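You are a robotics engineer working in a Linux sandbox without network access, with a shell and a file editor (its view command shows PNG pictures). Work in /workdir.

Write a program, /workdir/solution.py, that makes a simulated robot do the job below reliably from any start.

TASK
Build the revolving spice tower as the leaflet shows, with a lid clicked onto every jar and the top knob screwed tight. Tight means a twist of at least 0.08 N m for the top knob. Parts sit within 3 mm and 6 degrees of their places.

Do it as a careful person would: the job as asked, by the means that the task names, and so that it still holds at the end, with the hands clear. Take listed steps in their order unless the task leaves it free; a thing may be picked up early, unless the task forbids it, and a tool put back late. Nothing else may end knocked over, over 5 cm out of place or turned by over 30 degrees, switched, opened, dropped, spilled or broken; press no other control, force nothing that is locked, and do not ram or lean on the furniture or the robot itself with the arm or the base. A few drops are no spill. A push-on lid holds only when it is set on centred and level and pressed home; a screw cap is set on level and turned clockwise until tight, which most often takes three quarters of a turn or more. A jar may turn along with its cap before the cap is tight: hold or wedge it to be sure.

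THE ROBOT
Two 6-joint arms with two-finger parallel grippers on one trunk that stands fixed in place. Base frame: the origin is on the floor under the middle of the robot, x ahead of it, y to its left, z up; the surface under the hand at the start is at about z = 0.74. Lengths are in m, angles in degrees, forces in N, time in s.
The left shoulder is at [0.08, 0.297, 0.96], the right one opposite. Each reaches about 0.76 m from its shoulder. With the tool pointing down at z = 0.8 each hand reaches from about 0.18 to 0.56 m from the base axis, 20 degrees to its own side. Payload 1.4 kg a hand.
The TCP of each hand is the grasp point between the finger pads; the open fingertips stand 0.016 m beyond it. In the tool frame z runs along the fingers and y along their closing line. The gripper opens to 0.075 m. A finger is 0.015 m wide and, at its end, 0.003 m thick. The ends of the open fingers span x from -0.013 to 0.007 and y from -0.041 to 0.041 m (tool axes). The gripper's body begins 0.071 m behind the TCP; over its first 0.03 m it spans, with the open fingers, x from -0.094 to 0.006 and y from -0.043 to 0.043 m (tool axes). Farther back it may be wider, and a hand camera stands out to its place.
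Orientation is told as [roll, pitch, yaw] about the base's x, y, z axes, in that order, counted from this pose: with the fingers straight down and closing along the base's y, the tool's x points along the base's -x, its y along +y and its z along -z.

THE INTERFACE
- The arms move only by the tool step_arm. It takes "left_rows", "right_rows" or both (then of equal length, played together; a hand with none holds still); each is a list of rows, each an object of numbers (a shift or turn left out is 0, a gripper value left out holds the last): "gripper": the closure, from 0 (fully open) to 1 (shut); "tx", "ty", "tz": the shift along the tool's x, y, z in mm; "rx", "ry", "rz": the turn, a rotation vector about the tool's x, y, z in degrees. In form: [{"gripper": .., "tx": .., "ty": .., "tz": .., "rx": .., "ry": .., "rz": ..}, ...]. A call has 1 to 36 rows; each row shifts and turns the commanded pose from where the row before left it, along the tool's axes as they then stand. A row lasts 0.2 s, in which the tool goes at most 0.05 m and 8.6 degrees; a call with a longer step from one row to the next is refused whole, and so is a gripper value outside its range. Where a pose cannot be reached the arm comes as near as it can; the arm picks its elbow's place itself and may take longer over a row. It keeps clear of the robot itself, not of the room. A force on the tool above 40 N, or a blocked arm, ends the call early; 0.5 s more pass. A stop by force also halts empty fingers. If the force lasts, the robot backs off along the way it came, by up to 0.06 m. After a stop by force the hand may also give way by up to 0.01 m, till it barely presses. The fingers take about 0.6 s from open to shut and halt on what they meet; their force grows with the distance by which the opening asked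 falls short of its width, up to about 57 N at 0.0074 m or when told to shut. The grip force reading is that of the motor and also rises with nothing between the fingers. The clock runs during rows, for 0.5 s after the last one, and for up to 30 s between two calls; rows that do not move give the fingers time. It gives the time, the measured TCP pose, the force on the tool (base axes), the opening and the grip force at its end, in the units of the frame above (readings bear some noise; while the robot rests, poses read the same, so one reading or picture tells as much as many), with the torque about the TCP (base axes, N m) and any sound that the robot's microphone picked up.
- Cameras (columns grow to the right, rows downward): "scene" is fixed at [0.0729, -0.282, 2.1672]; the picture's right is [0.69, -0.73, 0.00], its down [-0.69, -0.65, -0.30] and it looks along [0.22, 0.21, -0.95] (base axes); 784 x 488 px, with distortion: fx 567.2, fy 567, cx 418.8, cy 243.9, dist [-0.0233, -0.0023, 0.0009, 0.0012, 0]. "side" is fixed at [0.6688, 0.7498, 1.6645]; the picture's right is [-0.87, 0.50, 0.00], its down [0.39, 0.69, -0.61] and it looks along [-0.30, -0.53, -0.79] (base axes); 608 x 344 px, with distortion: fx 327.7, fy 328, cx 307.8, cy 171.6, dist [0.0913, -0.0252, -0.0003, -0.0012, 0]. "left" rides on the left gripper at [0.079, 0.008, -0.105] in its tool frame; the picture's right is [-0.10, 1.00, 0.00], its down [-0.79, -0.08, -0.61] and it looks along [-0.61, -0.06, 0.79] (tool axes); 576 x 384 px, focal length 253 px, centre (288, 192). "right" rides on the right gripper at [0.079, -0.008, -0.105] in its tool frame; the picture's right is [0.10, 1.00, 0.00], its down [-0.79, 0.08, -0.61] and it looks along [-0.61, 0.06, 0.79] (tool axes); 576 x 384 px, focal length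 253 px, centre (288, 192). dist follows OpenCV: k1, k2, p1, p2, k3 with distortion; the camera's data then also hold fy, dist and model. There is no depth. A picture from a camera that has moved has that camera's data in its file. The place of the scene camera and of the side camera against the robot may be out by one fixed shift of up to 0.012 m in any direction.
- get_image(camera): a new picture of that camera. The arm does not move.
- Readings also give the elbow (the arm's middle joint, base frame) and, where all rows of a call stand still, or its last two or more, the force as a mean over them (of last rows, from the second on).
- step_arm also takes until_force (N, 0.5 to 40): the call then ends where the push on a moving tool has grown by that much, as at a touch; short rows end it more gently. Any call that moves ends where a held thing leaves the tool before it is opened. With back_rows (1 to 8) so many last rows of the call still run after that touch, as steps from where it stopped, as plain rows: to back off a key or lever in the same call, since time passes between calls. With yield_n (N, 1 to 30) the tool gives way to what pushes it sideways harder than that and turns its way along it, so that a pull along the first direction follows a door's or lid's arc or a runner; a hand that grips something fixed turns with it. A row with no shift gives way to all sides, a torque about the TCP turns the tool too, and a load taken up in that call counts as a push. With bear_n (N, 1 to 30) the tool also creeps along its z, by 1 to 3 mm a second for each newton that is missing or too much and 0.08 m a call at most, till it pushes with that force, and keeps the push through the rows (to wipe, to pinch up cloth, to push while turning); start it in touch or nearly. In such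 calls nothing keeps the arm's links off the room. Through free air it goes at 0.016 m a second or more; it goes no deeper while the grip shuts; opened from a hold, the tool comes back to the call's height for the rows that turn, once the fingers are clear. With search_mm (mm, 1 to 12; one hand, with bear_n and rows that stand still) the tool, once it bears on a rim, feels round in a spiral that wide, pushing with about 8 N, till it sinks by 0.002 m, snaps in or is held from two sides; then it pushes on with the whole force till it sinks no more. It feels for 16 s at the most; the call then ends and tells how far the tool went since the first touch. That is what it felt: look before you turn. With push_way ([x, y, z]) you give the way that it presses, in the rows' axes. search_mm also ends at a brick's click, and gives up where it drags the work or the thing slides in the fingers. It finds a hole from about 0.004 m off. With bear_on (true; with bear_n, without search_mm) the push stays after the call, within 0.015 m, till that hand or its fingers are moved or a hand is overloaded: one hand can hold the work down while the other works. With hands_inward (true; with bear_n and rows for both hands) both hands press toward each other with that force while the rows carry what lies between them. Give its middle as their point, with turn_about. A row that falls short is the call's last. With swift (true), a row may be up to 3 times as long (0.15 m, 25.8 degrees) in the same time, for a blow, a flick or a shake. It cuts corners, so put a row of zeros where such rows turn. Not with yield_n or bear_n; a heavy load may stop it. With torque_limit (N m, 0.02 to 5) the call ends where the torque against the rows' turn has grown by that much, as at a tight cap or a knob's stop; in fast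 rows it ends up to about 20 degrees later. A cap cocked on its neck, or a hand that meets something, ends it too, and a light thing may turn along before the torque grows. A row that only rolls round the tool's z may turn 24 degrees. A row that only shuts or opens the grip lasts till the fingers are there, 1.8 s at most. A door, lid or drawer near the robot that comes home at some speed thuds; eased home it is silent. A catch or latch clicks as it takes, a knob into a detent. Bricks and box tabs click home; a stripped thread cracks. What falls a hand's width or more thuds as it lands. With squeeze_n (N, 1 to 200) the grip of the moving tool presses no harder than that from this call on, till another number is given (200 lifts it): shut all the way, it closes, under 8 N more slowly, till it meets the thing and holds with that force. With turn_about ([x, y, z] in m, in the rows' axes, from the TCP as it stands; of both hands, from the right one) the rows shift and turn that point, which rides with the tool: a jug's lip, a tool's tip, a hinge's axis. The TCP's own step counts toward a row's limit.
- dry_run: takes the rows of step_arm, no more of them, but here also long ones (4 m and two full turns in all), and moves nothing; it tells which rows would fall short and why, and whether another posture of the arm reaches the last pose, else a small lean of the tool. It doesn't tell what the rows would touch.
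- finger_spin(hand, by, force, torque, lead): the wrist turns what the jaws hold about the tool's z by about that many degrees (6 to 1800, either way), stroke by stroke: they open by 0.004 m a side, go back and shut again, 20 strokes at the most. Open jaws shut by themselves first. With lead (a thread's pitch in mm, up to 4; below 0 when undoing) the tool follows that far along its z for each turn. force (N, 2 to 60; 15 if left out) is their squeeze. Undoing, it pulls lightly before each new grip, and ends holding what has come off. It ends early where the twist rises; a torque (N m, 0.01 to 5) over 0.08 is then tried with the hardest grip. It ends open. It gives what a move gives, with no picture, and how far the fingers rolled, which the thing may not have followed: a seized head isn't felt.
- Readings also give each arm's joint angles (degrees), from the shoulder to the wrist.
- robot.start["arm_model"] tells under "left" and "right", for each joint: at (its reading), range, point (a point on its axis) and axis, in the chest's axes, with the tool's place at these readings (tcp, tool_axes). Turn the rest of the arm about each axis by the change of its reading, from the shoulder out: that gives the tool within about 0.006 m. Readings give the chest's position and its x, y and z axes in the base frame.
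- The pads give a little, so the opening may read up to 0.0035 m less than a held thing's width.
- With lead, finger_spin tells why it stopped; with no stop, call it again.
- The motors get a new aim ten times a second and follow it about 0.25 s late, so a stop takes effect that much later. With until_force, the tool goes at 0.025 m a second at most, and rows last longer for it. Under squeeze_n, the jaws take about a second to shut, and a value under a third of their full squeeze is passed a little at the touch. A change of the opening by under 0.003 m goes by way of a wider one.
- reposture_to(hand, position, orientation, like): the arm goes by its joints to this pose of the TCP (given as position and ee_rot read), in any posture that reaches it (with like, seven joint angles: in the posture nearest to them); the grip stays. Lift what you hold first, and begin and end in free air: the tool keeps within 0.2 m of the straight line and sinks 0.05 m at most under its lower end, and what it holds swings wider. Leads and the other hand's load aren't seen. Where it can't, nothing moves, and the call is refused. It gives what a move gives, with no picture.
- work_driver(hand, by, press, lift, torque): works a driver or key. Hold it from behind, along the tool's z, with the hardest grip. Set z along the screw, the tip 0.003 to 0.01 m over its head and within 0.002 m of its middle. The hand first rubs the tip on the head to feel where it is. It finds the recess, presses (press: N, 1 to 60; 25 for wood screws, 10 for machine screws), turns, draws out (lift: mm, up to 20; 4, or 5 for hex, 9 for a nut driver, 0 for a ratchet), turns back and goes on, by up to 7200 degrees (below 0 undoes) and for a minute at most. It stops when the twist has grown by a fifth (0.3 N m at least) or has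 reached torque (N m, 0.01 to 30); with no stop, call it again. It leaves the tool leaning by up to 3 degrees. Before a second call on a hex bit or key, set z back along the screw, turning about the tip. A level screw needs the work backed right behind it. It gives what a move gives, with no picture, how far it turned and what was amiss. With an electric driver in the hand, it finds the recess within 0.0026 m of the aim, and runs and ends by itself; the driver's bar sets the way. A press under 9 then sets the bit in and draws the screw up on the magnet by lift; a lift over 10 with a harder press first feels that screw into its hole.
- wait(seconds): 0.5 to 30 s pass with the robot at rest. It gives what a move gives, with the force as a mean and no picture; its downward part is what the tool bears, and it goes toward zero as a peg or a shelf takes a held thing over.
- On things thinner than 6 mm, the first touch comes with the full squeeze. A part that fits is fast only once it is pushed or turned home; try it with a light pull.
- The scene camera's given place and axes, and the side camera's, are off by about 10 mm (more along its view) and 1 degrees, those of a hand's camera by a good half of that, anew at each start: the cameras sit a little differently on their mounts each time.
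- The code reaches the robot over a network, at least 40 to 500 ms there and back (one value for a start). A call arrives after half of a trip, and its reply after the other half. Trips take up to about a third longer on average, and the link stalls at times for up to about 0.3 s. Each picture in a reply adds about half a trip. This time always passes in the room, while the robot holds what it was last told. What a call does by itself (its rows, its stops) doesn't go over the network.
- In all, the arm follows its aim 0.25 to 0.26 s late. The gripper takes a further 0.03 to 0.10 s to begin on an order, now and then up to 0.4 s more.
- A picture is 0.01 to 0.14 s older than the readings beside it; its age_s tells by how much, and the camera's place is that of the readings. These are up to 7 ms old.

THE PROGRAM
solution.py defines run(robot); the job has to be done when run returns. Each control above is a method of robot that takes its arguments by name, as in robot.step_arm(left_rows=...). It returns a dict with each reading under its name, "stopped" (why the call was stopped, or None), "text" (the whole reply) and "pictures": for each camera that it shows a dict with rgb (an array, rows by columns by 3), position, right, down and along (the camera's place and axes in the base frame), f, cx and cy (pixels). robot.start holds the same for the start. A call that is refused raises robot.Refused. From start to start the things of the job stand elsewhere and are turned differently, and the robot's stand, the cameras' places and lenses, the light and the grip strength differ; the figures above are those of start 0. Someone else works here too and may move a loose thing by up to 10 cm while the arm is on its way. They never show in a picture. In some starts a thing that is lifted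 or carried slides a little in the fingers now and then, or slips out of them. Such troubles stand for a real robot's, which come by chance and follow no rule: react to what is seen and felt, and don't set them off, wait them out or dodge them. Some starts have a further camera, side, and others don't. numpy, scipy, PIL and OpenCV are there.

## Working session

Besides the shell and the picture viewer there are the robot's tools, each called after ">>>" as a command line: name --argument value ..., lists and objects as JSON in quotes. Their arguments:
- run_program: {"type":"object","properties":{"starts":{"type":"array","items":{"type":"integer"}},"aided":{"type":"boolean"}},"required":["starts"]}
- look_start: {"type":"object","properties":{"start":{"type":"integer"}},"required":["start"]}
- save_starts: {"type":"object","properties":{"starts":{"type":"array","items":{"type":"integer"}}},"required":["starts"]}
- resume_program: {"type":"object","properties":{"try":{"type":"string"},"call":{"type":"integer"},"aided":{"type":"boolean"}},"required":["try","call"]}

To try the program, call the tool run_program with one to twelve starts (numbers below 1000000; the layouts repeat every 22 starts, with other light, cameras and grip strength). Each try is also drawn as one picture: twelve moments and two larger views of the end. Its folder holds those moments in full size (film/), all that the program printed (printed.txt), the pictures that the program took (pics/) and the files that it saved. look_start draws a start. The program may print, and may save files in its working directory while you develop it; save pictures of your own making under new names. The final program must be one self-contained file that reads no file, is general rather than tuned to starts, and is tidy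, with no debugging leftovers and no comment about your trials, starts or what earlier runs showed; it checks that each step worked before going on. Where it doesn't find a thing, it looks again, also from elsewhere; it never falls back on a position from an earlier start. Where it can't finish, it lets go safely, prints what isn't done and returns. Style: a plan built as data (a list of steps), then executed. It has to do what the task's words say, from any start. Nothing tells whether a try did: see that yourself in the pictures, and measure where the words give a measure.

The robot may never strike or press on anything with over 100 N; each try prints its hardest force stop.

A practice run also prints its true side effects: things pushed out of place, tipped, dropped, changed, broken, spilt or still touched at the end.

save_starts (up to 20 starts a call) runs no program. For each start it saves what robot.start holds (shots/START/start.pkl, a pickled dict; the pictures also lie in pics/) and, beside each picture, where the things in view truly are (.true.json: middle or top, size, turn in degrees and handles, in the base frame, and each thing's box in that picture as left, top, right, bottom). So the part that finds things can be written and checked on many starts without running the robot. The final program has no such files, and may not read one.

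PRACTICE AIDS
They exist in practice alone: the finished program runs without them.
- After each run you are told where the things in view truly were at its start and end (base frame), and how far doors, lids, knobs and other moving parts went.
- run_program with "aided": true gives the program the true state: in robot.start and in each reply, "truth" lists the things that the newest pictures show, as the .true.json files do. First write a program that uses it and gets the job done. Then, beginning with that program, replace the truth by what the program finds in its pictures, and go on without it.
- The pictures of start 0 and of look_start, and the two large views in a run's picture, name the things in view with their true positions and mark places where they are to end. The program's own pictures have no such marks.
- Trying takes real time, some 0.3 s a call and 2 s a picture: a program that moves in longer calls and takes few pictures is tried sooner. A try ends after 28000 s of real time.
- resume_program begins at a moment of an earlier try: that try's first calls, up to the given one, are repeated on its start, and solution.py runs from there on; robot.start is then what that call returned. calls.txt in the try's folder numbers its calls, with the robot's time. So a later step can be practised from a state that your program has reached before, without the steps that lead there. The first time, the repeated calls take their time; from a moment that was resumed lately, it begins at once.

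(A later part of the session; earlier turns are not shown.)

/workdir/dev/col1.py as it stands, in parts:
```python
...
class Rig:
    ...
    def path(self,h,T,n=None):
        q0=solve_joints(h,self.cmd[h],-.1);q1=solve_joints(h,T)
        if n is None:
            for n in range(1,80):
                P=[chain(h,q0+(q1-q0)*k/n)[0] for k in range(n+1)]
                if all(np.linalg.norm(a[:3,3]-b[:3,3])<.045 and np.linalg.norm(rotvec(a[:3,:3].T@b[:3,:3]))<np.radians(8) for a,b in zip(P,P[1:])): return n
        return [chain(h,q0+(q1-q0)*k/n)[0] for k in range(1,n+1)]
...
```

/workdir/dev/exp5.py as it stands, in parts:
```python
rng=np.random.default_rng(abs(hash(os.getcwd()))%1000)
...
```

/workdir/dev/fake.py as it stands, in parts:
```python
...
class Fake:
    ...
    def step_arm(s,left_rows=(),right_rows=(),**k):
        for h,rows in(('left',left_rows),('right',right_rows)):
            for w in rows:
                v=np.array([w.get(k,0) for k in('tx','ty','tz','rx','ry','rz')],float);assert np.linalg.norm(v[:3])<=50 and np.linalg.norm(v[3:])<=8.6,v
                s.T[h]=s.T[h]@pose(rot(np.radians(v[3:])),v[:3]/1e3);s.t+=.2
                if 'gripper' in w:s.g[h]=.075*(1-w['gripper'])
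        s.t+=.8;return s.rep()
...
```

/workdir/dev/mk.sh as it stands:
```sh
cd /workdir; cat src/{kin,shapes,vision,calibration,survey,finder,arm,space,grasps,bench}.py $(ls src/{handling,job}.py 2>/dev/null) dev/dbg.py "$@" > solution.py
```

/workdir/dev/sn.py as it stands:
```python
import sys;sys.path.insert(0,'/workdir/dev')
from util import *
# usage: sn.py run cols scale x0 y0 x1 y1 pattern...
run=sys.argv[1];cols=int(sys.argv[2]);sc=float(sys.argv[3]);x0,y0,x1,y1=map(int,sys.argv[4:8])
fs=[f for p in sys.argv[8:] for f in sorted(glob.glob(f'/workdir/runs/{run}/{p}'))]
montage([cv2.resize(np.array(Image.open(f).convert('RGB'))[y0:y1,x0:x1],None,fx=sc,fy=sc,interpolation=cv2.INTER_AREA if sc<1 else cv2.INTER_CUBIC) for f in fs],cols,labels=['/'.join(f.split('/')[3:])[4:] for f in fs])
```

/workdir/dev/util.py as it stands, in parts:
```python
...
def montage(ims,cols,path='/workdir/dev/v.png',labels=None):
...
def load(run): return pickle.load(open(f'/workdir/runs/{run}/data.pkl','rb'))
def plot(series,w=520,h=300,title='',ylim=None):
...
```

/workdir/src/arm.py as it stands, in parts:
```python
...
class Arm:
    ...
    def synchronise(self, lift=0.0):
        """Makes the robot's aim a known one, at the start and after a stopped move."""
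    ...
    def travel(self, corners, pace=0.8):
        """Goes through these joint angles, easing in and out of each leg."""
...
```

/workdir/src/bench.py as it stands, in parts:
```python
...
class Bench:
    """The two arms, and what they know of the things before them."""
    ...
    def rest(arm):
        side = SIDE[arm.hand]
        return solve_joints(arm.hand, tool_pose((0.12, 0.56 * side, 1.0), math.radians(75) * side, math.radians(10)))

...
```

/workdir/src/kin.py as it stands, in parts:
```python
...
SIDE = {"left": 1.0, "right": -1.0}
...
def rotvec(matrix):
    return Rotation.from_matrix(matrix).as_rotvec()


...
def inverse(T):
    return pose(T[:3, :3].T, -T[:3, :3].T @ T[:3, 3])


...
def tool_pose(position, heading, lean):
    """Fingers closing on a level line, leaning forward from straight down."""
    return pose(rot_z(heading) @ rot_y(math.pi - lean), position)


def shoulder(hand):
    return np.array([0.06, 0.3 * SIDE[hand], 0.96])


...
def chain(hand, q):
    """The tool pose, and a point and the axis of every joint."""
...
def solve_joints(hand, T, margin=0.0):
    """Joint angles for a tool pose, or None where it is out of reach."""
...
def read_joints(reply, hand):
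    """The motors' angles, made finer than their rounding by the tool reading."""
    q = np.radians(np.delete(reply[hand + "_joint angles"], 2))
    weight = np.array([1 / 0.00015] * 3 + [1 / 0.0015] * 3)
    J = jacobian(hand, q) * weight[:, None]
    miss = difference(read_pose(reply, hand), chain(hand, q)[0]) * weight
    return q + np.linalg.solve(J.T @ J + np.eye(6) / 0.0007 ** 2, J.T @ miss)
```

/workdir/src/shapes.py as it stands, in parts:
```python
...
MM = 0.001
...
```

```bash
cd /workdir/runs; for s in 31 22 23 24 26 32; do echo == $s; grep -v "^[0-9]* \(inhand\|tower\|settle\|saved\|hover\)" 008_start$s/log.txt | cut -c1-160 | sed 's/  */ /g'; done
```

```text
== 31
72 survey 17 20 0.289 0.767
72 plan right 52.0 1.491
110 EXTRA {'stopped in row 8 (right hand)': 'the held thing left the tool; the commanded pose is now the measured one'}
114 Traceback (most recent call last):
 File "solution.py", line 1630, in run
 pick(b,car,r);thread(b,s,foot,seat);TRUTH(b,'foot','large car');arm=s.arm
 ~~~~^^^^^^^^^
 File "solution.py", line 1573, in pick
 arm.glide(r.above);inhand(b,arm,'lift')
 ~~~~~~~~~^^^^^^^^^
 File "solution.py", line 1157, in glide
 self.play(self.led(path + path[-1:], before))
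 ~~~~~~~~~^^^^^^^^^^^^^^^^^^^^^^^^^^^^^^^^^^^^
 File "solution.py", line 1112, in play
 raise Trouble(f"the {self.hand} arm was stopped: {stopped}")
<run_path>.Trouble: the right arm was stopped: stopped in row 8 (right hand): the held thing left the tool; the commanded pose is now the measured one

== 22
84 survey 17 21 0.249 0.744
84 plan right 52.0 1.388
129 EXTRA {'stopped in row 8 (right hand)': 'the held thing left the tool; the commanded pose is now the measured one'}
133 Traceback (most recent call last):
 File "solution.py", line 1630, in run
 pick(b,car,r);thread(b,s,foot,seat);TRUTH(b,'foot','large car');arm=s.arm
 ~~~~^^^^^^^^^
 File "solution.py", line 1573, in pick
 arm.glide(r.above);inhand(b,arm,'lift')
 ~~~~~~~~~^^^^^^^^^
 File "solution.py", line 1157, in glide
 self.play(self.led(path + path[-1:], before))
 ~~~~~~~~~^^^^^^^^^^^^^^^^^^^^^^^^^^^^^^^^^^^^
 File "solution.py", line 1112, in play
 raise Trouble(f"the {self.hand} arm was stopped: {stopped}")
<run_path>.Trouble: the right arm was stopped: stopped in row 8 (right hand): the held thing left the tool; the commanded pose is now the measured one

== 23
71 survey 17 21 0.28 0.642
71 plan left 36.0 1.605
123 ROD 170 [ -1.39 -0.09 170.07]
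126 ROD 160.071 [ -0.59 0.2 160.68]
130 ROD 150.678 [ -0.71 -0.83 150.88]
134 ROD 109.666 [ -0.21 0.01 109.78] 49.6 8.2
137 ROD 69.781 [ 0.07 -0.49 70.64] 49.6 8.8
140 ROD 30.641 [-0.03 -0.55 32.27] 49.6 8.7
142 ROD 16.0 [-0.36 -0.66 18. ] 49.6 8.6
148 truth spice tower foot [0.49, 0.09, 0.838] -90.0 0 [0.749, 0.927]
148 truth large carousel [0.49, 0.09, 0.782] 23.0 0 [0.767, 0.797]
150 plan right 40.0 0.446 8
199 TRIAL large jar lean 40 sway 1.5 [0. 0.] [ 0.4 1.4 14.8] [ 1.8 3.2 11.9] None
207 TRIAL large jar lean 40 sway 0.0 [2.4 1.9] [ 1.8 0.1 12.1] [ 1.1 2.1 11.2] None
218 TRIAL large jar lean 40 sway 1.5 [-3.8 -1.2] [-5.3 -0.9 12. ] [-1.7 -0.7 9.6] [-0.2 1. 8.4]
226 TRIAL large jar lean 40 sway 0.0 [ 0.3 -0.5] [-0.1 0.4 13.6] [-1.7 0.2 6.7] [0.3 0. 6.2]
235 TRIAL large jar lean 40 sway 1.5 [ 3. -2.5] [ 3.2 -0.1 13.8] [ 7.8 0.5 13.1] None
244 TRIAL large jar lean 40 sway 0.0 [ 1.4 -2.3] [-1.2 -2.2 10.5] [ 0.4 -2. 10. ] [ 2. -2.6 9.9]
256 TRIAL large jar lean 40 sway 1.5 [-1.8 1.9] [-3.4 -0. 12.1] [-0.5 -0. 9.9] [-0.4 0.7 9.7]
263 TRIAL large jar lean 40 sway 0.0 [ 3.2 -1.5] [ 4. 1.6 15.8] [ 7. 1.6 15.7] None
274 TRIAL large jar lean 40 sway 1.5 [0.7 2.7] [-2.1 -0.3 10.5] [-0.9 1. 9.7] [-0.2 0.5 9.2]
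280 TRIAL large jar lean 40 sway 0.0 [0.1 2.6] [-0.2 2.2 13.5] [-0.5 3.1 11.5] None
292 TRIAL large jar lean 40 sway 1.5 [0. 0.] [-2.7 -0.9 10.6] [ 0.6 -0.2 10.1] [ 1. -0.2 10. ]
303 TRIAL large jar lean 40 sway 1.5 [0. 0.] [ 3.2 1.3 13.8] [-2.2 -0.2 10.4] [-0.6 1.6 10. ]
314 TRIAL large jar lean 40 sway 1.5 [0. 0.] [-0.8 -0. 10.6] [-0.3 0.9 9.8] [0.7 0.4 8. ]
323 TRIAL large jar lean 40 sway 1.5 [0. 0.] [ 3.9 0.1 17.1] [ 2.6 -0.6 12.4] None
332 TRIAL large jar lean 40 sway 1.5 [0. 0.] [-1.9 0.6 10.8] [ 1.7 1.4 12.1] None
334 Traceback (most recent call last):
 File "solution.py", line 1635, in run
 pick(b,jar,r);trials(b,s,car,seat,car,.011,10,.013);release(b,s,car,seat);TRUTH(b,'large',near=foot.place);tower(b,s.arm,b.look(s.arm),car,'jar in');SAVE(b,
 ~~~~~~^^^^^^^^^^^^^^^^^^^^^^^^^^^^^^^
 File "solution.py", line 1608, in trials
 raise Trouble('not in')
<run_path>.Trouble: not in

== 24
66 survey 17 21 0.335 0.745
66 plan right 52.0 1.331
119 ROD 170 [ -0.44 0.07 169.36]
122 ROD 159.355 [ 1.71 1.61 163.34]
126 ROD 153.34 [ 2. 0.44 163.12]
129 ROD 153.123 [ 1.54 1.71 152.28]
133 ROD 111.992 [ 1.41 0.99 113.9 ] 49.6 8.3
136 ROD 73.9 [ 1.51 1.08 76.53] 49.6 8.5
139 ROD 36.529 [ 1.58 1.38 38.53] 49.6 9.0
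141 ROD 16.0 [ 1.96 1.01 19.8 ] 49.6 8.4
147 truth spice tower foot [0.569, 0.034, 0.838] -109.0 0 [0.749, 0.927]
147 truth large carousel [0.569, 0.034, 0.782] -106.0 0 [0.767, 0.797]
149 plan right 36.0 0.424 7
180 TRIAL large jar lean 36 sway 1.5 [0. 0.] [-0.1 0.7 13. ] [-0.8 1.8 8.3] [-0.3 2.5 1.7]
190 TRIAL large jar lean 36 sway 0.0 [-3. 0.5] [-4. 0.8 11.5] [-1.8 2.2 7.6] [-0.9 0.8 3.3]
198 TRIAL large jar lean 36 sway 1.5 [2.2 1.9] [ 3. 1.4 16.1] [ 7.8 0.8 15.8] None
205 TRIAL large jar lean 36 sway 0.0 [-2. -1.1] [-2.7 -0.9 13.3] [-1.3 -1.3 10.9] None
214 TRIAL large jar lean 36 sway 1.5 [3.2 2.2] [ 4.6 0.4 17. ] [ 7.9 1.2 16.7] None
221 TRIAL large jar lean 36 sway 0.0 [3.7 0.9] [ 5.8 -0.3 17.6] [ 8. -0.6 17.7] None
229 TRIAL large jar lean 36 sway 1.5 [2. 1.8] [ 3.5 0.9 15.7] [ 3.4 2.4 15.2] None
236 TRIAL large jar lean 36 sway 0.0 [-0.5 2.4] [-2.4 0.8 11. ] [-0.1 2. 11.7] None
244 TRIAL large jar lean 36 sway 1.5 [-0. 2.7] [-0.5 2.8 13.6] [ 0.4 3.5 12.2] None
252 TRIAL large jar lean 36 sway 0.0 [3.9 2.5] [ 6.1 1.5 17.3] [10.6 2.8 17.4] None
260 TRIAL large jar lean 36 sway 1.5 [0. 0.] [ 3.3 1.3 16.9] [ 3.4 0.8 16.3] None
268 TRIAL large jar lean 36 sway 1.5 [0. 0.] [ 1.7 0.2 16.5] [ 4. -1.1 16.3] None
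276 TRIAL large jar lean 36 sway 1.5 [0. 0.] [-0. -0.7 14.9] [ 1.6 -1.7 14.6] None
284 TRIAL large jar lean 36 sway 1.5 [0. 0.] [ 0.3 0.5 14.6] [ 0.6 0.1 13.3] None
292 TRIAL large jar lean 36 sway 1.5 [0. 0.] [-1.8 1.2 11.4] [-1.2 -0.1 10.7] None
294 Traceback (most recent call last):
 File "solution.py", line 1635, in run
 pick(b,jar,r);trials(b,s,car,seat,car,.011,10,.013);release(b,s,car,seat);TRUTH(b,'large',near=foot.place);tower(b,s.arm,b.look(s.arm),car,'jar in');SAVE(b,
 ~~~~~~^^^^^^^^^^^^^^^^^^^^^^^^^^^^^^^
 File "solution.py", line 1608, in trials
 raise Trouble('not in')
<run_path>.Trouble: not in

== 26
68 survey 17 21 0.267 0.705
68 plan right 44.0 1.247
121 ROD 170 [ 0.62 -0.52 173.93]
124 ROD 163.932 [ 2.75 -0.24 170.93]
128 ROD 160.93 [ 1.29 0.08 163.42]
131 ROD 153.422 [ 1.12 0.11 156.62]
135 ROD 115.573 [ 1.35 -0.15 119.13] 49.6 6.9
138 ROD 79.133 [ 2.02 0.07 82.67] 49.6 6.9
141 ROD 42.666 [ 2.55 0.17 46.51] 49.6 6.4
143 ROD 16.0 [ 3. 0.61 20.48] 49.6 6.4
149 truth spice tower foot [0.56, -0.026, 0.838] 158.0 0 [0.749, 0.927]
149 truth large carousel [0.56, -0.026, 0.782] -106.0 0 [0.767, 0.797]
151 plan right 40.0 0.444 7
182 TRIAL large jar lean 40 sway 1.5 [0. 0.] [ 0.8 -1.1 14.7] [ 1.2 1.2 11.6] None
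189 TRIAL large jar lean 40 sway 0.0 [1.2 3. ] [ 1.7 2.6 14.1] [ 2.1 1.1 13.4] None
197 TRIAL large jar lean 40 sway 1.5 [ 3.2 -2.7] [ 3.2 -2.4 13.4] [ 8.3 -3.2 13.2] None
203 TRIAL large jar lean 40 sway 0.0 [1.8 1.5] [ 1.9 0.8 14.5] [ 1.4 0.7 11.3] None
213 TRIAL large jar lean 40 sway 1.5 [-2.7 -1.5] [-2.3 -1.5 13.8] [-1. -0.9 9.1] [-0.2 -0.3 1.3]
220 TRIAL large jar lean 40 sway 0.0 [-1.5 -0.2] [-2.5 -0.2 12.5] [ 0.2 1. 10.5] None
231 TRIAL large jar lean 40 sway 1.5 [-1.9 0.3] [-1.3 0.8 13. ] [-0.5 0.8 7.4] [0.3 0.7 0.9]
241 TRIAL large jar lean 40 sway 0.0 [-3.1 0.6] [-2.1 1.3 14. ] [-2.2 2. 8.8] [-1.7 1.5 1. ]
249 TRIAL large jar lean 40 sway 1.5 [ 2.7 -2.1] [ 2.4 -2.1 13.7] [ 6.4 -2.9 13.3] None
255 TRIAL large jar lean 40 sway 0.0 [-2.4 -3. ] [-2.6 -3.3 14. ] [ 0.2 -2.3 11.3] None
264 TRIAL large jar lean 40 sway 1.5 [0. 0.] [-0.4 -0.3 13.2] [ 1.2 -0.1 11.5] None
271 TRIAL large jar lean 40 sway 1.5 [0. 0.] [ 0.6 0.4 14.4] [ 0.5 0.9 11. ] None
280 TRIAL large jar lean 40 sway 1.5 [0. 0.] [-2.8 -0.4 9.2] [ 5.1 1.2 13. ] None
291 TRIAL large jar lean 40 sway 1.5 [0. 0.] [-1.6 0.1 11.4] [-0.7 -1.8 7.1] [-0.7 -1.3 1.2]
294 truth large carousel [0.561, -0.025, 0.782] -108.0 0 [0.767, 0.797]
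294 truth large spice jar [0.52, -0.047, 0.798] 14.0 0 [0.771, 0.826]
294 plan right 32.0 0.707
321 TRIAL red lid lean 32 sway 1.5 [0. 0.] [ 0.4 0.1 12.4] [1.4 0.5 8.4] [1.9 0.3 4.8]
330 TRIAL red lid lean 32 sway 0.0 [-3. 1.] [-3.3 0.6 11.2] [-2.1 -0.4 7.6] [-1.5 0. 3.3]
339 TRIAL red lid lean 32 sway 1.5 [-4. -1.9] [-4.4 -2.3 11.1] [-0.6 0.1 10.4] None
348 TRIAL red lid lean 32 sway 0.0 [1.6 1.9] [ 1.3 2. 13. ] [2.8 2.1 9.5] [3.3 1.6 9.5]
359 TRIAL red lid lean 32 sway 1.5 [0.3 1.9] [-0.9 2.6 11.2] [-0.2 0.9 8.3] [1.9 0.6 5.3]
367 TRIAL red lid lean 32 sway 0.0 [-1.8 -0.8] [-2.4 -1.1 13.4] [-1. -1. 9.3] [-1.2 0.7 7.6]
376 TRIAL red lid lean 32 sway 1.5 [1.1 0.5] [ 1.4 0.1 12.8] [ 2.3 0.1 10.3] None
385 TRIAL red lid lean 32 sway 0.0 [1.5 2.3] [ 0.9 2.6 11.8] [0.7 2.1 9.8] [ 3.7 3. 10.5]
392 EXTRA {'heard': 'snap'}
394 TRIAL red lid lean 32 sway 1.5 [-3.3 2.8] [-3.2 3. 13. ] [-3.6 2.5 6.6] [-5.2 0.4 4.1]
402 TRIAL red lid lean 32 sway 0.0 [ 3. -2.2] [ 4.8 -2.1 16.3] [ 4.9 -3.3 16. ] None
410 TRIAL red lid lean 32 sway 1.5 [0. 0.] [ 3.2 -1.8 16.2] [ 3.7 -1.9 16.2] None
419 TRIAL red lid lean 32 sway 1.5 [0. 0.] [ 2. 1. 17.1] [ 3.5 -0.6 17. ] None
427 TRIAL red lid lean 32 sway 1.5 [0. 0.] [ 3.9 -0.5 17.7] [ 4.1 -2.9 17.6] None
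435 TRIAL red lid lean 32 sway 1.5 [0. 0.] [ 1.5 1.1 17.1] [ 4.5 -0.4 17.1] None
443 TRIAL red lid lean 32 sway 1.5 [0. 0.] [ 2. -2.2 17.9] [ 6. -1.4 17.5] None
445 Traceback (most recent call last):
 File "solution.py", line 1638, in run
 pick(b,lid,r);goal,T=trials(b,s,jar,seat,car,.0105,10,.011);SAVE(b,'lid',goal=goal);arm=s.arm;q=arm.q;p=(arm.T@arm.hold)[:3,3];w0=where(arm,goal);TRUTH(b,'l
 ~~~~~~^^^^^^^^^^^^^^^^^^^^^^^^^^^^^^^^
 File "solution.py", line 1608, in trials
 raise Trouble('not in')
<run_path>.Trouble: not in

== 32
68 survey 17 21 0.262 0.758
68 plan left 36.0 1.666
118 ROD 170 [ -1.16 -3.45 168.54]
122 ROD 158.536 [ 1.45 -1.79 164.17]
125 ROD 154.17 [ 1.32 -1.39 164.12]
128 ROD 154.116 [ 0.91 -0.14 163.3 ]
132 ROD 153.303 [ -0.16 -0.76 150.7 ]
136 ROD 110.627 [ 0.35 -0.49 111.36] 49.6 9.0
139 ROD 71.356 [ 0.65 -0.97 71.3 ] 49.6 9.2
142 ROD 31.296 [ 1.11 -0.49 33.52] 49.6 9.5
144 ROD 16.0 [ 1.22 -1.34 18.18] 49.8 5.6
150 truth spice tower foot [0.44, 0.14, 0.838] -90.0 0 [0.749, 0.927]
150 truth large carousel [0.44, 0.14, 0.782] -157.0 0 [0.767, 0.797]
152 plan right 40.0 0.446 8
211 TRIAL large jar lean 40 sway 1.5 [0. 0.] [-0.3 0.8 12.4] [-0.4 0.1 8.3] [ 0.6 -0.7 1.8]
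219 TRIAL large jar lean 40 sway 0.0 [-3.7 -2.7] [-3.9 -2.5 12.2] [-1.3 -1.6 10.5] None
230 TRIAL large jar lean 40 sway 1.5 [-1.4 2.3] [-3.1 2.2 12.3] [-1.2 0.6 6.8] [-0.1 2.9 1.4]
237 TRIAL large jar lean 40 sway 0.0 [3.6 0.2] [ 3.7 0.4 14. ] [ 9.4 0.7 13.5] None
246 TRIAL large jar lean 40 sway 1.5 [ 2.3 -1. ] [ 0.8 -0.2 12.3] [ 1.7 -1.1 11.4] None
253 TRIAL large jar lean 40 sway 0.0 [2.5 1.9] [ 0.5 -0.3 11.9] [ 8.4 1.3 13.2] None
264 TRIAL large jar lean 40 sway 1.5 [-3.4 2.8] [-3. 2.5 13.3] [-0.9 1.9 10.1] [-0.2 2.1 0.5]
272 TRIAL large jar lean 40 sway 0.0 [-1.2 -1.9] [-1.5 -1.4 11.9] [ 3.4 -3.2 12.8] None
279 TRIAL large jar lean 40 sway 1.5 [0.2 0.7] [ 0.1 1. 14.1] [ 2.3 -0.2 11. ] None
288 TRIAL large jar lean 40 sway 0.0 [-3.9 -2.1] [-4.5 -4.2 14.2] [-1.5 -2.7 9.9] [-0.4 -2.4 1.1]
298 TRIAL large jar lean 40 sway 1.5 [0. 0.] [ 7.3 -0.5 24.6] [17. 0.9 24.5] None
308 TRIAL large jar lean 40 sway 1.5 [0. 0.] [-0. 0.4 14.1] [ 1.3 -0.1 6.5] [ 0.6 0.6 -0.6]
312 truth large carousel [0.44, 0.141, 0.782] -152.0 0 [0.767, 0.797]
312 truth large spice jar [0.426, 0.097, 0.798] -112.0 0 [0.771, 0.826]
312 plan right 32.0 0.706
339 TRIAL red lid lean 32 sway 1.5 [0. 0.] [-0.4 0.5 10.9] [-0. -0.5 12.3] None
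348 TRIAL red lid lean 32 sway 0.0 [-1.6 2.8] [-1.9 2.8 10.1] [-2.7 3.4 5.8] [-1. 2.7 4.3]
358 TRIAL red lid lean 32 sway 1.5 [3.9 2.4] [ 4. 3. 11.8] [ 6.7 0.8 11.8] None
365 TRIAL red lid lean 32 sway 0.0 [ 3.7 -2.5] [ 3.6 -2. 14.9] [ 8.8 -0.8 15. ] None
374 TRIAL red lid lean 32 sway 1.5 [-1.3 -2.1] [ 0.7 -1.4 14.9] [-0. -2.1 10.7] None
381 TRIAL red lid lean 32 sway 0.0 [-0.2 2.6] [-1.2 2.6 13.4] [1.4 1.6 8.7] [1.2 2.2 7.9]
390 EXTRA {'heard': 'snap'}
392 TRIAL red lid lean 32 sway 1.5 [0.2 2.7] [ 0.3 1.9 12.9] [2.4 1.8 8.7] [0.6 0.4 2.6]
399 TRIAL red lid lean 32 sway 0.0 [ 1.4 -2.2] [ 1.8 -2.8 14.6] [ 3.2 -1.4 13.4] None
407 TRIAL red lid lean 32 sway 1.5 [3.7 0.9] [ 3. 1.8 13.3] [ 2.8 1.4 11.9] None
414 TRIAL red lid lean 32 sway 0.0 [ 0.5 -1.8] [ 0.1 -2.5 14.5] [ 2.4 -3.3 14.3] None
422 TRIAL red lid lean 32 sway 1.5 [0. 0.] [ 0.8 0.4 13.6] [ 0.8 0.1 12.1] None
431 TRIAL red lid lean 32 sway 1.5 [0. 0.] [-0.6 -0.6 13. ] [ 0.1 0.1 12.9] None
440 TRIAL red lid lean 32 sway 1.5 [0. 0.] [-0.1 -0.8 14. ] [ 0.9 -1.5 12.9] None
448 TRIAL red lid lean 32 sway 1.5 [0. 0.] [ 0.9 -0.9 14.6] [ 2.8 -2. 13.7] None
456 TRIAL red lid lean 32 sway 1.5 [0. 0.] [-0.8 0.1 12.9] [ 0.2 -1. 14.7] None
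457 Traceback (most recent call last):
 File "solution.py", line 1638, in run
 pick(b,lid,r);goal,T=trials(b,s,jar,seat,car,.0105,10,.011);SAVE(b,'lid',goal=goal);arm=s.arm;q=arm.q;p=(arm.T@arm.hold)[:3,3];w0=where(arm,goal);TRUTH(b,'l
 ~~~~~~^^^^^^^^^^^^^^^^^^^^^^^^^^^^^^^^
 File "solution.py", line 1608, in trials
 raise Trouble('not in')
<run_path>.Trouble: not in
```

```bash
cd /workdir/runs; for s in 31 22; do grep "^[0-9]* \(settle\|hover\)" 008_start$s/log.txt; done; sed -n '/^150 plan/,/^263 TRIAL/p' 008_start23/log.txt | grep -v TRIAL| sed 's/  */ /g'; cd ..; python3 dev/sn.py '008_start2[34]' 2 .9 300 0 900 520 's*hover*'
```

```text
104 hover large carousel 0.607 [-0.37 -0.22  0.68]
108 settle [[2.7, 5.6, 0.1], [-0.9, -0.3, 1.1]]
122 hover large carousel 0.819 [ 0.49 -0.85  0.28]
128 settle [[2.8, 4.9, 0.4], [-3.5, -2.0, -7.2], [0.6, -0.0, 0.7]]
150 plan right 40.0 0.446 8
178 hover large jar 0.782 [-0.78 1.03 -0.4 ]
184 settle [[0.3, 0.8, -8.5], [-0.7, 0.8, -1.1], [0.2, 1.4, 0.9]]
188 inhand lift 0.562 [-0.97 0.12 0.89] [ 0.02 -1.63 0.01]
191 inhand above 0.399 [-0.43 -0.12 0.06] [-0.36 -0.11 -0.01]
191 tower 0.807 [-0.54 -1.36 -1.22] [ 0.05 -0.18 -0.08] z 0.766 tilt [-0.18 -0.02]
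196 settle [[3.1, 0.5, -4.9], [1.4, -1.4, -1.6]]
201 inhand above 0.555 [-0.75 0.03 0.04] [0.2 0.44 0.01]
201 tower 0.824 [0.18 1.36 0.5 ] [ 0.11 -0.05 0.02] z 0.767 tilt [-0.23 -0.13]
205 settle [[-5.0, -3.3, -11.2], [0.4, 0.3, 2.1]]
208 inhand above 0.473 [-0.04 0.03 0.33] [ 0.14 -0.88 0.01]
208 tower 0.755 [ 0.11 -0.4 0.12] [ 0.08 -0.04 -1.24] z 0.767 tilt [-0.28 -0.21]
212 settle [[-0.6, -0.3, -5.6], [1.0, 1.1, 1.4]]
220 inhand above 0.512 [ 0. -0.01 -0.33] [-0.11 0.84 -0.01]
220 tower 0.815 [-0. -0.66 0.06] [ 0.07 0.03 -0.71] z 0.767 tilt [-0.25 -0.27]
222 settle [[-2.7, -2.5, -6.5], [0.8, -0.4, 0.4]]
228 inhand above 0.55 [ 0.01 -0.01 -0.04] [-0. 0.11 0. ]
228 tower 0.699 [ 0.03 -0.13 -0.5 ] [-0.05 0.03 -1.32] z 0.767 tilt [-0.22 -0.22]
232 settle [[0.6, -0.6, -7.0], [1.3, -2.1, 0.2]]
237 inhand above 0.463 [-0.08 -0.03 0.17] [-0.08 -0.28 -0. ]
237 tower 0.798 [0.08 1.44 0.42] [-0.03 -0.09 0.08] z 0.767 tilt [-0.31 -0.19]
241 settle [[-3.4, -2.9, -9.4], [0.8, -1.1, 1.7]]
246 inhand above 0.516 [ 0.05 0.01 -0.1 ] [0.05 0.15 0. ]
246 tower 0.765 [ 0.87 -0.58 -0.05] [-0.12 0.01 3.63] z 0.767 tilt [-0.29 -0.09]
250 settle [[-1.5, 0.0, -6.4], [1.4, 1.1, 2.2]]
257 inhand above 0.523 [ 0.11 0.01 -0.01] [ 0.04 -0.19 0. ]
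257 tower 0.809 [0.08 0.42 0.11] [ 0.05 -0.01 0.29] z 0.767 tilt [-0.31 -0.15]
261 settle [[4.1, -2.4, -1.1], [1.8, -2.5, -2.3]]
```

View /workdir/dev/v.png

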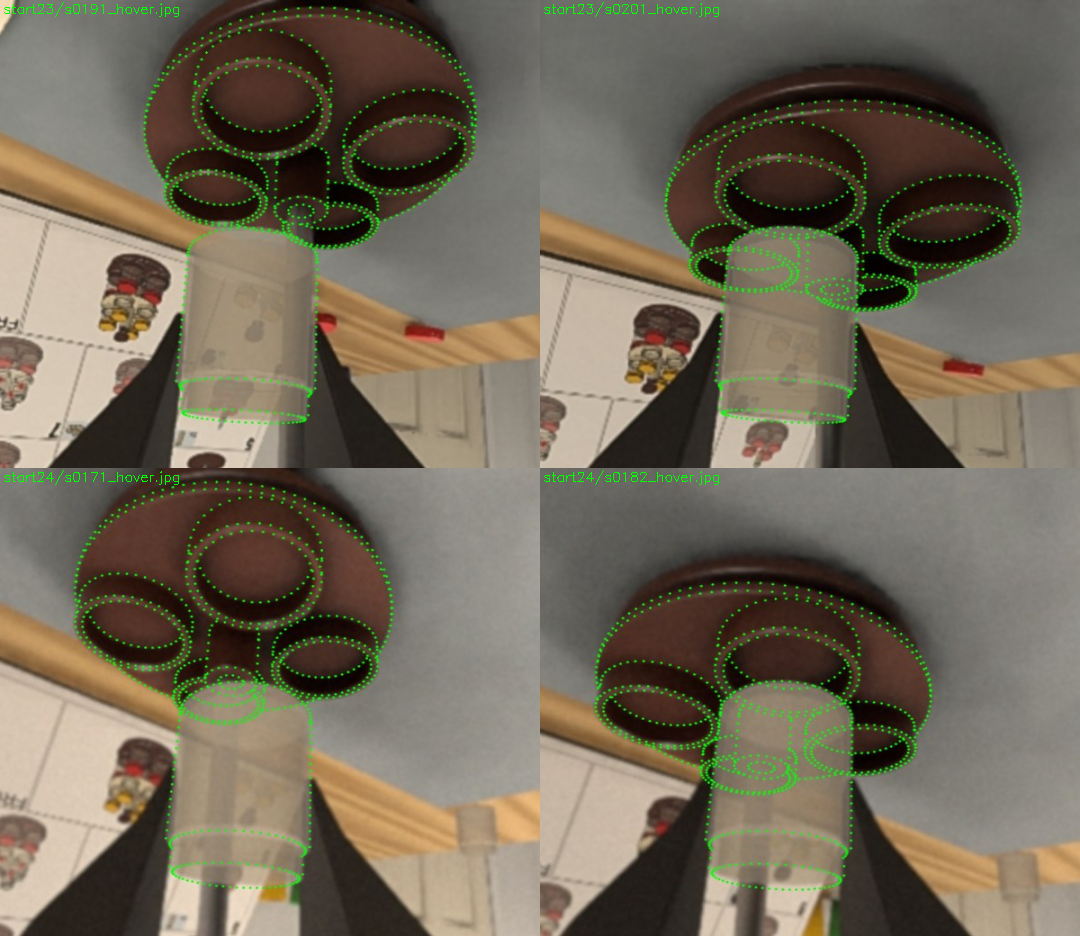

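```bash
cd /workdir; sed -n 60,64p runs/008_start23/calls.txt | cut -c1-400; cat dev/exp3.py; ls runs/006_start22; cat runs/008_start23/pics/1*_right.json | head -c 900
```

```text
60 142.2 s get_image
61 143.3 s step_arm
62 144.5 s step_arm
63 147.8 s step_arm
64 147.9 s get_image
def run(robot):
    g=Rig(robot); rad=np.radians; np.set_printoptions(precision=2,suppress=True,linewidth=200)
    for h in SIDE:
        p=np.array(robot.start[h+'_position'])+[0,0,.02]
        r=robot.reposture_to(hand=h,position=p.tolist(),orientation=[0,0,0]);g.cmd[h]=tool_pose(p,0,0)
        print(r['t'],r['stopped'],np.degrees(solve_joints(h,g.cmd[h])-read_joints(r,h)))
    print(r['text'][:200])
    D=rad([.28,.8,-.63,.5,.44,.33])
    V={'none':[0,0],'a':[a*(-1)**k for k,a in enumerate(np.linspace(3,.8,10))]+[0],'b':[a*(-1)**k for k,a in enumerate(np.linspace(1.5,.7,6)) for _ in (0,1)]+[0],
       'c':[a*(-1)**k for k,a in enumerate(np.linspace(2,1,8))]+[0],'d':[a*(-1)**k for k,a in enumerate(np.linspace(2.2,.8,16))]+[0]}
    for r,lean in((.55,35),(.3,15)):
        B={h:tool_pose(shoulder(h)+[r*math.cos(rad(80)),s*r*math.sin(rad(80)),0.0],s*rad(80),rad(lean)) for h,s in SIDE.items()}
        g.go(**B); q={h:solve_joints(h,B[h]) for h in SIDE}
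        lag=lambda h:np.degrees(q[h]-read_joints(g.last,h))
        for name,w in V.items():
            L=[]
            for sgn in (1,-1):
                g.step(**{h+'_rows':g.rows(h,[chain(h,q[h]+D*a)[0] for a in [4*sgn]*3+[2*sgn,0,0]+w]) for h in SIDE});L.append(np.r_[lag('left'),lag('right')])
            print(name,'half',(L[0]-L[1])/2,'mid',(L[0]+L[1])/2)
calls.txt
film
film.png
pics
printed.txt
solution.py
{"position": [0.3782, -0.0287, 0.8712], "right": [-0.678, 0.7341, -0.0384], "down": [0.1208, 0.1627, 0.9793], "along": [0.7251, 0.6593, -0.199], "f": 253.4, "cx": 288.0, "cy": 192.0, "age_s": 0.045}{"position": [0.3761, -0.0304, 0.8723], "right": [-0.6705, 0.7403, -0.0477], "down": [0.1232, 0.1745, 0.977], "along": [0.7316, 0.6492, -0.2083], "f": 253.4, "cx": 288.0, "cy": 192.0, "age_s": 0.015}{"position": [0.3769, -0.0317, 0.8745], "right": [-0.6817, 0.7299, -0.0505], "down": [0.1129, 0.1731, 0.9784], "along": [0.7229, 0.6613, -0.2005], "f": 253.4, "cx": 288.0, "cy": 192.0, "age_s": 0.026}{"position": [0.376, -0.0325, 0.8707], "right": [-0.6765, 0.735, -0.045], "down": [0.114, 0.1649, 0.9797], "along": [0.7275, 0.6577, -0.1953], "f": 253.4, "cx": 288.0, "cy": 192.0, "age_s": 0.027}{"position": [0.3807, -0.0278, 0.8687], "right": [-0.68, 0.7317, -0.0467], "down": [0.0976, 0.1535, 0.9834]
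```

```bash
cd /workdir; cat > dev/exp6.py <<'E'
def run(robot):
    rad=np.radians;rng=np.random.default_rng(1);b=Bench(robot);L=[]
    for a in b.arms.values(): a.travel([b.rest(a)]);a.synchronise(.02)
    aim={h:a.aim for h,a in b.arms.items()}
    def play(path,tag):
        rows={}
        for h in SIDE:
            P=[chain(h,q)[0] for q in [aim[h],*path]];aim[h]=path[-1]
            rows[h+'_rows']=[dict(zip(("tx","ty","tz","rx","ry","rz"),np.r_[(s:=inverse(A)@B)[:3,3]/MM,np.degrees(rotvec(s[:3,:3]))].tolist())) for A,B in zip(P,P[1:])]
        r=robot.step_arm(**rows)
        L.append(dict(tag=tag,path=np.array(path),t=r['t'],q={h:read_joints(r,h) for h in SIDE},f={h:np.r_[r[h+'_force'],r[h+'_moment']] for h in SIDE}))
    for k,(r,lean) in enumerate(((.35,15),(.52,35),(.66,50))):
        q=solve_joints('left',tool_pose(shoulder('left')+[r*math.cos(rad(85)),r*math.sin(rad(85)),-.08],rad(85),rad(lean)))
        play(list(np.linspace(aim['left'],q,14)[1:]),(k,'go'));D=rad([1,1,-1,1,1,1.])
        play(list(np.linspace(q,q+2.5*D,6)[1:]),(k,'big'))
        for i in range(10): play([aim['left']+.15*D]*2,(k,'up'))
        play([aim['left']]*15,(k,'wait'))
        for i in range(22): play([aim['left']-.15*D]*2,(k,'down'))
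        for i in range(40):
            to=q+rad(rng.uniform(-2.5,2.5,6));n=int(rng.choice([2,4,10]));play(list(np.linspace(aim['left'],to,n+1)[1:])+[to],(k,'rand',n))
    pickle.dump(L,open('data.pkl','wb'))
E
bash dev/mk.sh dev/exp6.py
```

```text
(no output)
```

>>> run_program --starts '[23,24,26]' --aided true

```text
start 23: the program ran to its end; ended at 353 s after 229 calls; force stops 0; side effects: none; picture: runs/009_start23/film.png
truly, at the start (base frame, m): spice tower foot middle [0.49, 0.09, 0.838], turned -90.0 degrees; large carousel middle [0.523, 0.302, 0.764], turned 84.0 degrees; large spice jar middle [0.258, 0.217, 0.761], turned 96.0 degrees; large spice jar middle [0.327, 0.073, 0.776], turned 114.0 degrees; large spice jar middle [0.283, 0.491, 0.767], turned 131.0 degrees; large spice jar middle [0.287, 0.367, 0.767], turned -94.0 degrees; small carousel middle [0.528, -0.095, 0.78], turned -90.0 degrees; small spice jar middle [0.521, -0.199, 0.772], turned 57.0 degrees; small spice jar middle [0.309, -0.333, 0.763], turned 14.0 degrees; small spice jar middle [0.259, -0.145, 0.758], turned 88.0 degrees; small spice jar middle [0.292, -0.022, 0.763], turned -62.0 degrees; spacer tube middle [0.278, -0.21, 0.767], turned -85.0 degrees; large spice jar lid middle [0.458, 0.538, 0.746], turned 98.0 degrees; large spice jar lid middle [0.627, 0.466, 0.751], turned 59.0 degrees; large spice jar lid middle [0.71, 0.363, 0.746], turned 159.0 degrees; large spice jar lid middle [0.361, 0.526, 0.746], turned -67.0 degrees
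truly, at the end (base frame, m): spice tower foot middle [0.49, 0.09, 0.838], turned -90.0 degrees; large carousel middle [0.523, 0.302, 0.764], turned 84.0 degrees; large spice jar middle [0.258, 0.217, 0.761], turned 96.0 degrees; large spice jar middle [0.327, 0.073, 0.776], turned 114.0 degrees; large spice jar middle [0.283, 0.491, 0.767], turned 131.0 degrees; large spice jar middle [0.287, 0.367, 0.767], turned -94.0 degrees; small carousel middle [0.528, -0.095, 0.78], turned -90.0 degrees; small spice jar middle [0.521, -0.199, 0.772], turned 57.0 degrees; small spice jar middle [0.309, -0.333, 0.763], turned 14.0 degrees; small spice jar middle [0.259, -0.145, 0.758], turned 88.0 degrees; small spice jar middle [0.292, -0.022, 0.763], turned -62.0 degrees; spacer tube middle [0.278, -0.21, 0.767], turned -85.0 degrees; large spice jar lid middle [0.458, 0.538, 0.746], turned 98.0 degrees; large spice jar lid middle [0.627, 0.466, 0.751], turned 59.0 degrees; large spice jar lid middle [0.71, 0.363, 0.746], turned 159.0 degrees; large spice jar lid middle [0.361, 0.526, 0.746], turned -67.0 degrees

start 24: the program ran to its end; ended at 341 s after 229 calls; force stops 0; side effects: none; picture: runs/009_start24/film.png
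truly, at the start (base frame, m): spice tower foot middle [0.569, 0.034, 0.838], turned -109.0 degrees; large carousel middle [0.578, 0.225, 0.764], turned -90.0 degrees; large spice jar middle [0.333, 0.079, 0.767], turned 122.0 degrees; large spice jar middle [0.424, 0.156, 0.776], turned 93.0 degrees; large spice jar middle [0.643, 0.47, 0.767], turned 83.0 degrees; large spice jar middle [0.794, 0.344, 0.767], turned 65.0 degrees; small carousel middle [0.556, -0.149, 0.78], turned 10.0 degrees; small spice jar middle [0.341, -0.386, 0.763], turned -82.0 degrees; small spice jar middle [0.549, -0.431, 0.763], turned -148.0 degrees; small spice jar middle [0.431, -0.425, 0.763], turned -92.0 degrees; small spice jar middle [0.734, -0.318, 0.763], turned -10.0 degrees; spacer tube middle [0.318, -0.118, 0.767], turned 178.0 degrees; large spice jar lid middle [0.413, 0.437, 0.752], turned 90.0 degrees; large spice jar lid middle [0.421, 0.226, 0.755], turned -176.0 degrees; large spice jar lid middle [0.331, 0.418, 0.746], turned 155.0 degrees; large spice jar lid middle [0.438, 0.348, 0.755], turned 18.0 degrees
truly, at the end (base frame, m): spice tower foot middle [0.569, 0.034, 0.838], turned -109.0 degrees; large carousel middle [0.578, 0.225, 0.764], turned -90.0 degrees; large spice jar middle [0.333, 0.079, 0.767], turned 122.0 degrees; large spice jar middle [0.424, 0.156, 0.776], turned 93.0 degrees; large spice jar middle [0.643, 0.47, 0.767], turned 83.0 degrees; large spice jar middle [0.794, 0.344, 0.767], turned 65.0 degrees; small carousel middle [0.556, -0.149, 0.78], turned 10.0 degrees; small spice jar middle [0.341, -0.386, 0.763], turned -82.0 degrees; small spice jar middle [0.549, -0.431, 0.763], turned -148.0 degrees; small spice jar middle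 [0.431, -0.425, 0.763], turned -92.0 degrees; small spice jar middle [0.734, -0.318, 0.763], turned -10.0 degrees; spacer tube middle [0.318, -0.118, 0.767], turned 178.0 degrees; large spice jar lid middle [0.413, 0.437, 0.752], turned 90.0 degrees; large spice jar lid middle [0.421, 0.226, 0.755], turned -176.0 degrees; large spice jar lid middle [0.331, 0.418, 0.746], turned 155.0 degrees; large spice jar lid middle [0.438, 0.348, 0.755], turned 18.0 degrees

start 26: the program ran to its end; ended at 343 s after 229 calls; force stops 0; side effects: none; picture: runs/009_start26/film.png
truly, at the start (base frame, m): spice tower foot middle [0.56, -0.026, 0.838], turned 158.0 degrees; large carousel middle [0.578, 0.175, 0.764], turned -90.0 degrees; large spice jar middle [0.335, 0.022, 0.767], turned 37.0 degrees; large spice jar middle [0.323, 0.114, 0.767], turned 1.0 degrees; large spice jar middle [0.317, 0.23, 0.767], turned 40.0 degrees; large spice jar middle [0.419, 0.429, 0.767], turned -158.0 degrees; small carousel middle [0.578, -0.195, 0.78], turned -90.0 degrees; small spice jar middle [0.339, -0.156, 0.767], turned 109.0 degrees; small spice jar middle [0.328, -0.227, 0.763], turned 31.0 degrees; small spice jar middle [0.405, -0.488, 0.763], turned 38.0 degrees; small spice jar middle [0.546, -0.472, 0.763], turned -106.0 degrees; spacer tube middle [0.471, -0.21, 0.776], turned -1.0 degrees; large spice jar lid middle [0.435, 0.122, 0.755], turned 0.0 degrees; large spice jar lid middle [0.57, 0.424, 0.746], turned 2.0 degrees; large spice jar lid middle [0.432, 0.229, 0.755], turned -100.0 degrees; large spice jar lid middle [0.401, 0.31, 0.755], turned 157.0 degrees
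truly, at the end (base frame, m): spice tower foot middle [0.56, -0.026, 0.838], turned 158.0 degrees; large carousel middle [0.578, 0.175, 0.764], turned -90.0 degrees; large spice jar middle [0.335, 0.022, 0.767], turned 37.0 degrees; large spice jar middle [0.323, 0.114, 0.767], turned 1.0 degrees; large spice jar middle [0.317, 0.23, 0.767], turned 40.0 degrees; large spice jar middle [0.419, 0.429, 0.767], turned -158.0 degrees; small carousel middle [0.578, -0.195, 0.78], turned -90.0 degrees; small spice jar middle [0.339, -0.156, 0.767], turned 109.0 degrees; small spice jar middle [0.328, -0.227, 0.763], turned 31.0 degrees; small spice jar middle [0.405, -0.488, 0.763], turned 38.0 degrees; small spice jar middle [0.546, -0.472, 0.763], turned -106.0 degrees; spacer tube middle [0.471, -0.21, 0.776], turned -1.0 degrees; large spice jar lid middle [0.435, 0.122, 0.755], turned 0.0 degrees; large spice jar lid middle [0.57, 0.424, 0.746], turned 2.0 degrees; large spice jar lid middle [0.432, 0.229, 0.755], turned -100.0 degrees; large spice jar lid middle [0.401, 0.31, 0.755], turned 157.0 degrees
```

```bash
cd /workdir; cat > dev/f1.py <<'E'
from util import *
ims=[]
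for s in (23,24):
  L=load(f'009_start{s}')
  for j in range(6):
    ser=[]
    for h in ('left','right'):
      for k in range(3):
        E=[e for e in L if e['tag'][0]==k and e['tag'][1] in('big','up','wait','down')]
        ser.append((np.arange(len(E)),np.degrees([e['path'][-1][j]-e['q'][h][j] for e in E])))
    ims.append(plot(ser,400,250,f's{s} q{j+1} aim-q'))
montage(ims,3)
E
cd dev; python3 f1.py
```

```text
(no output)
```

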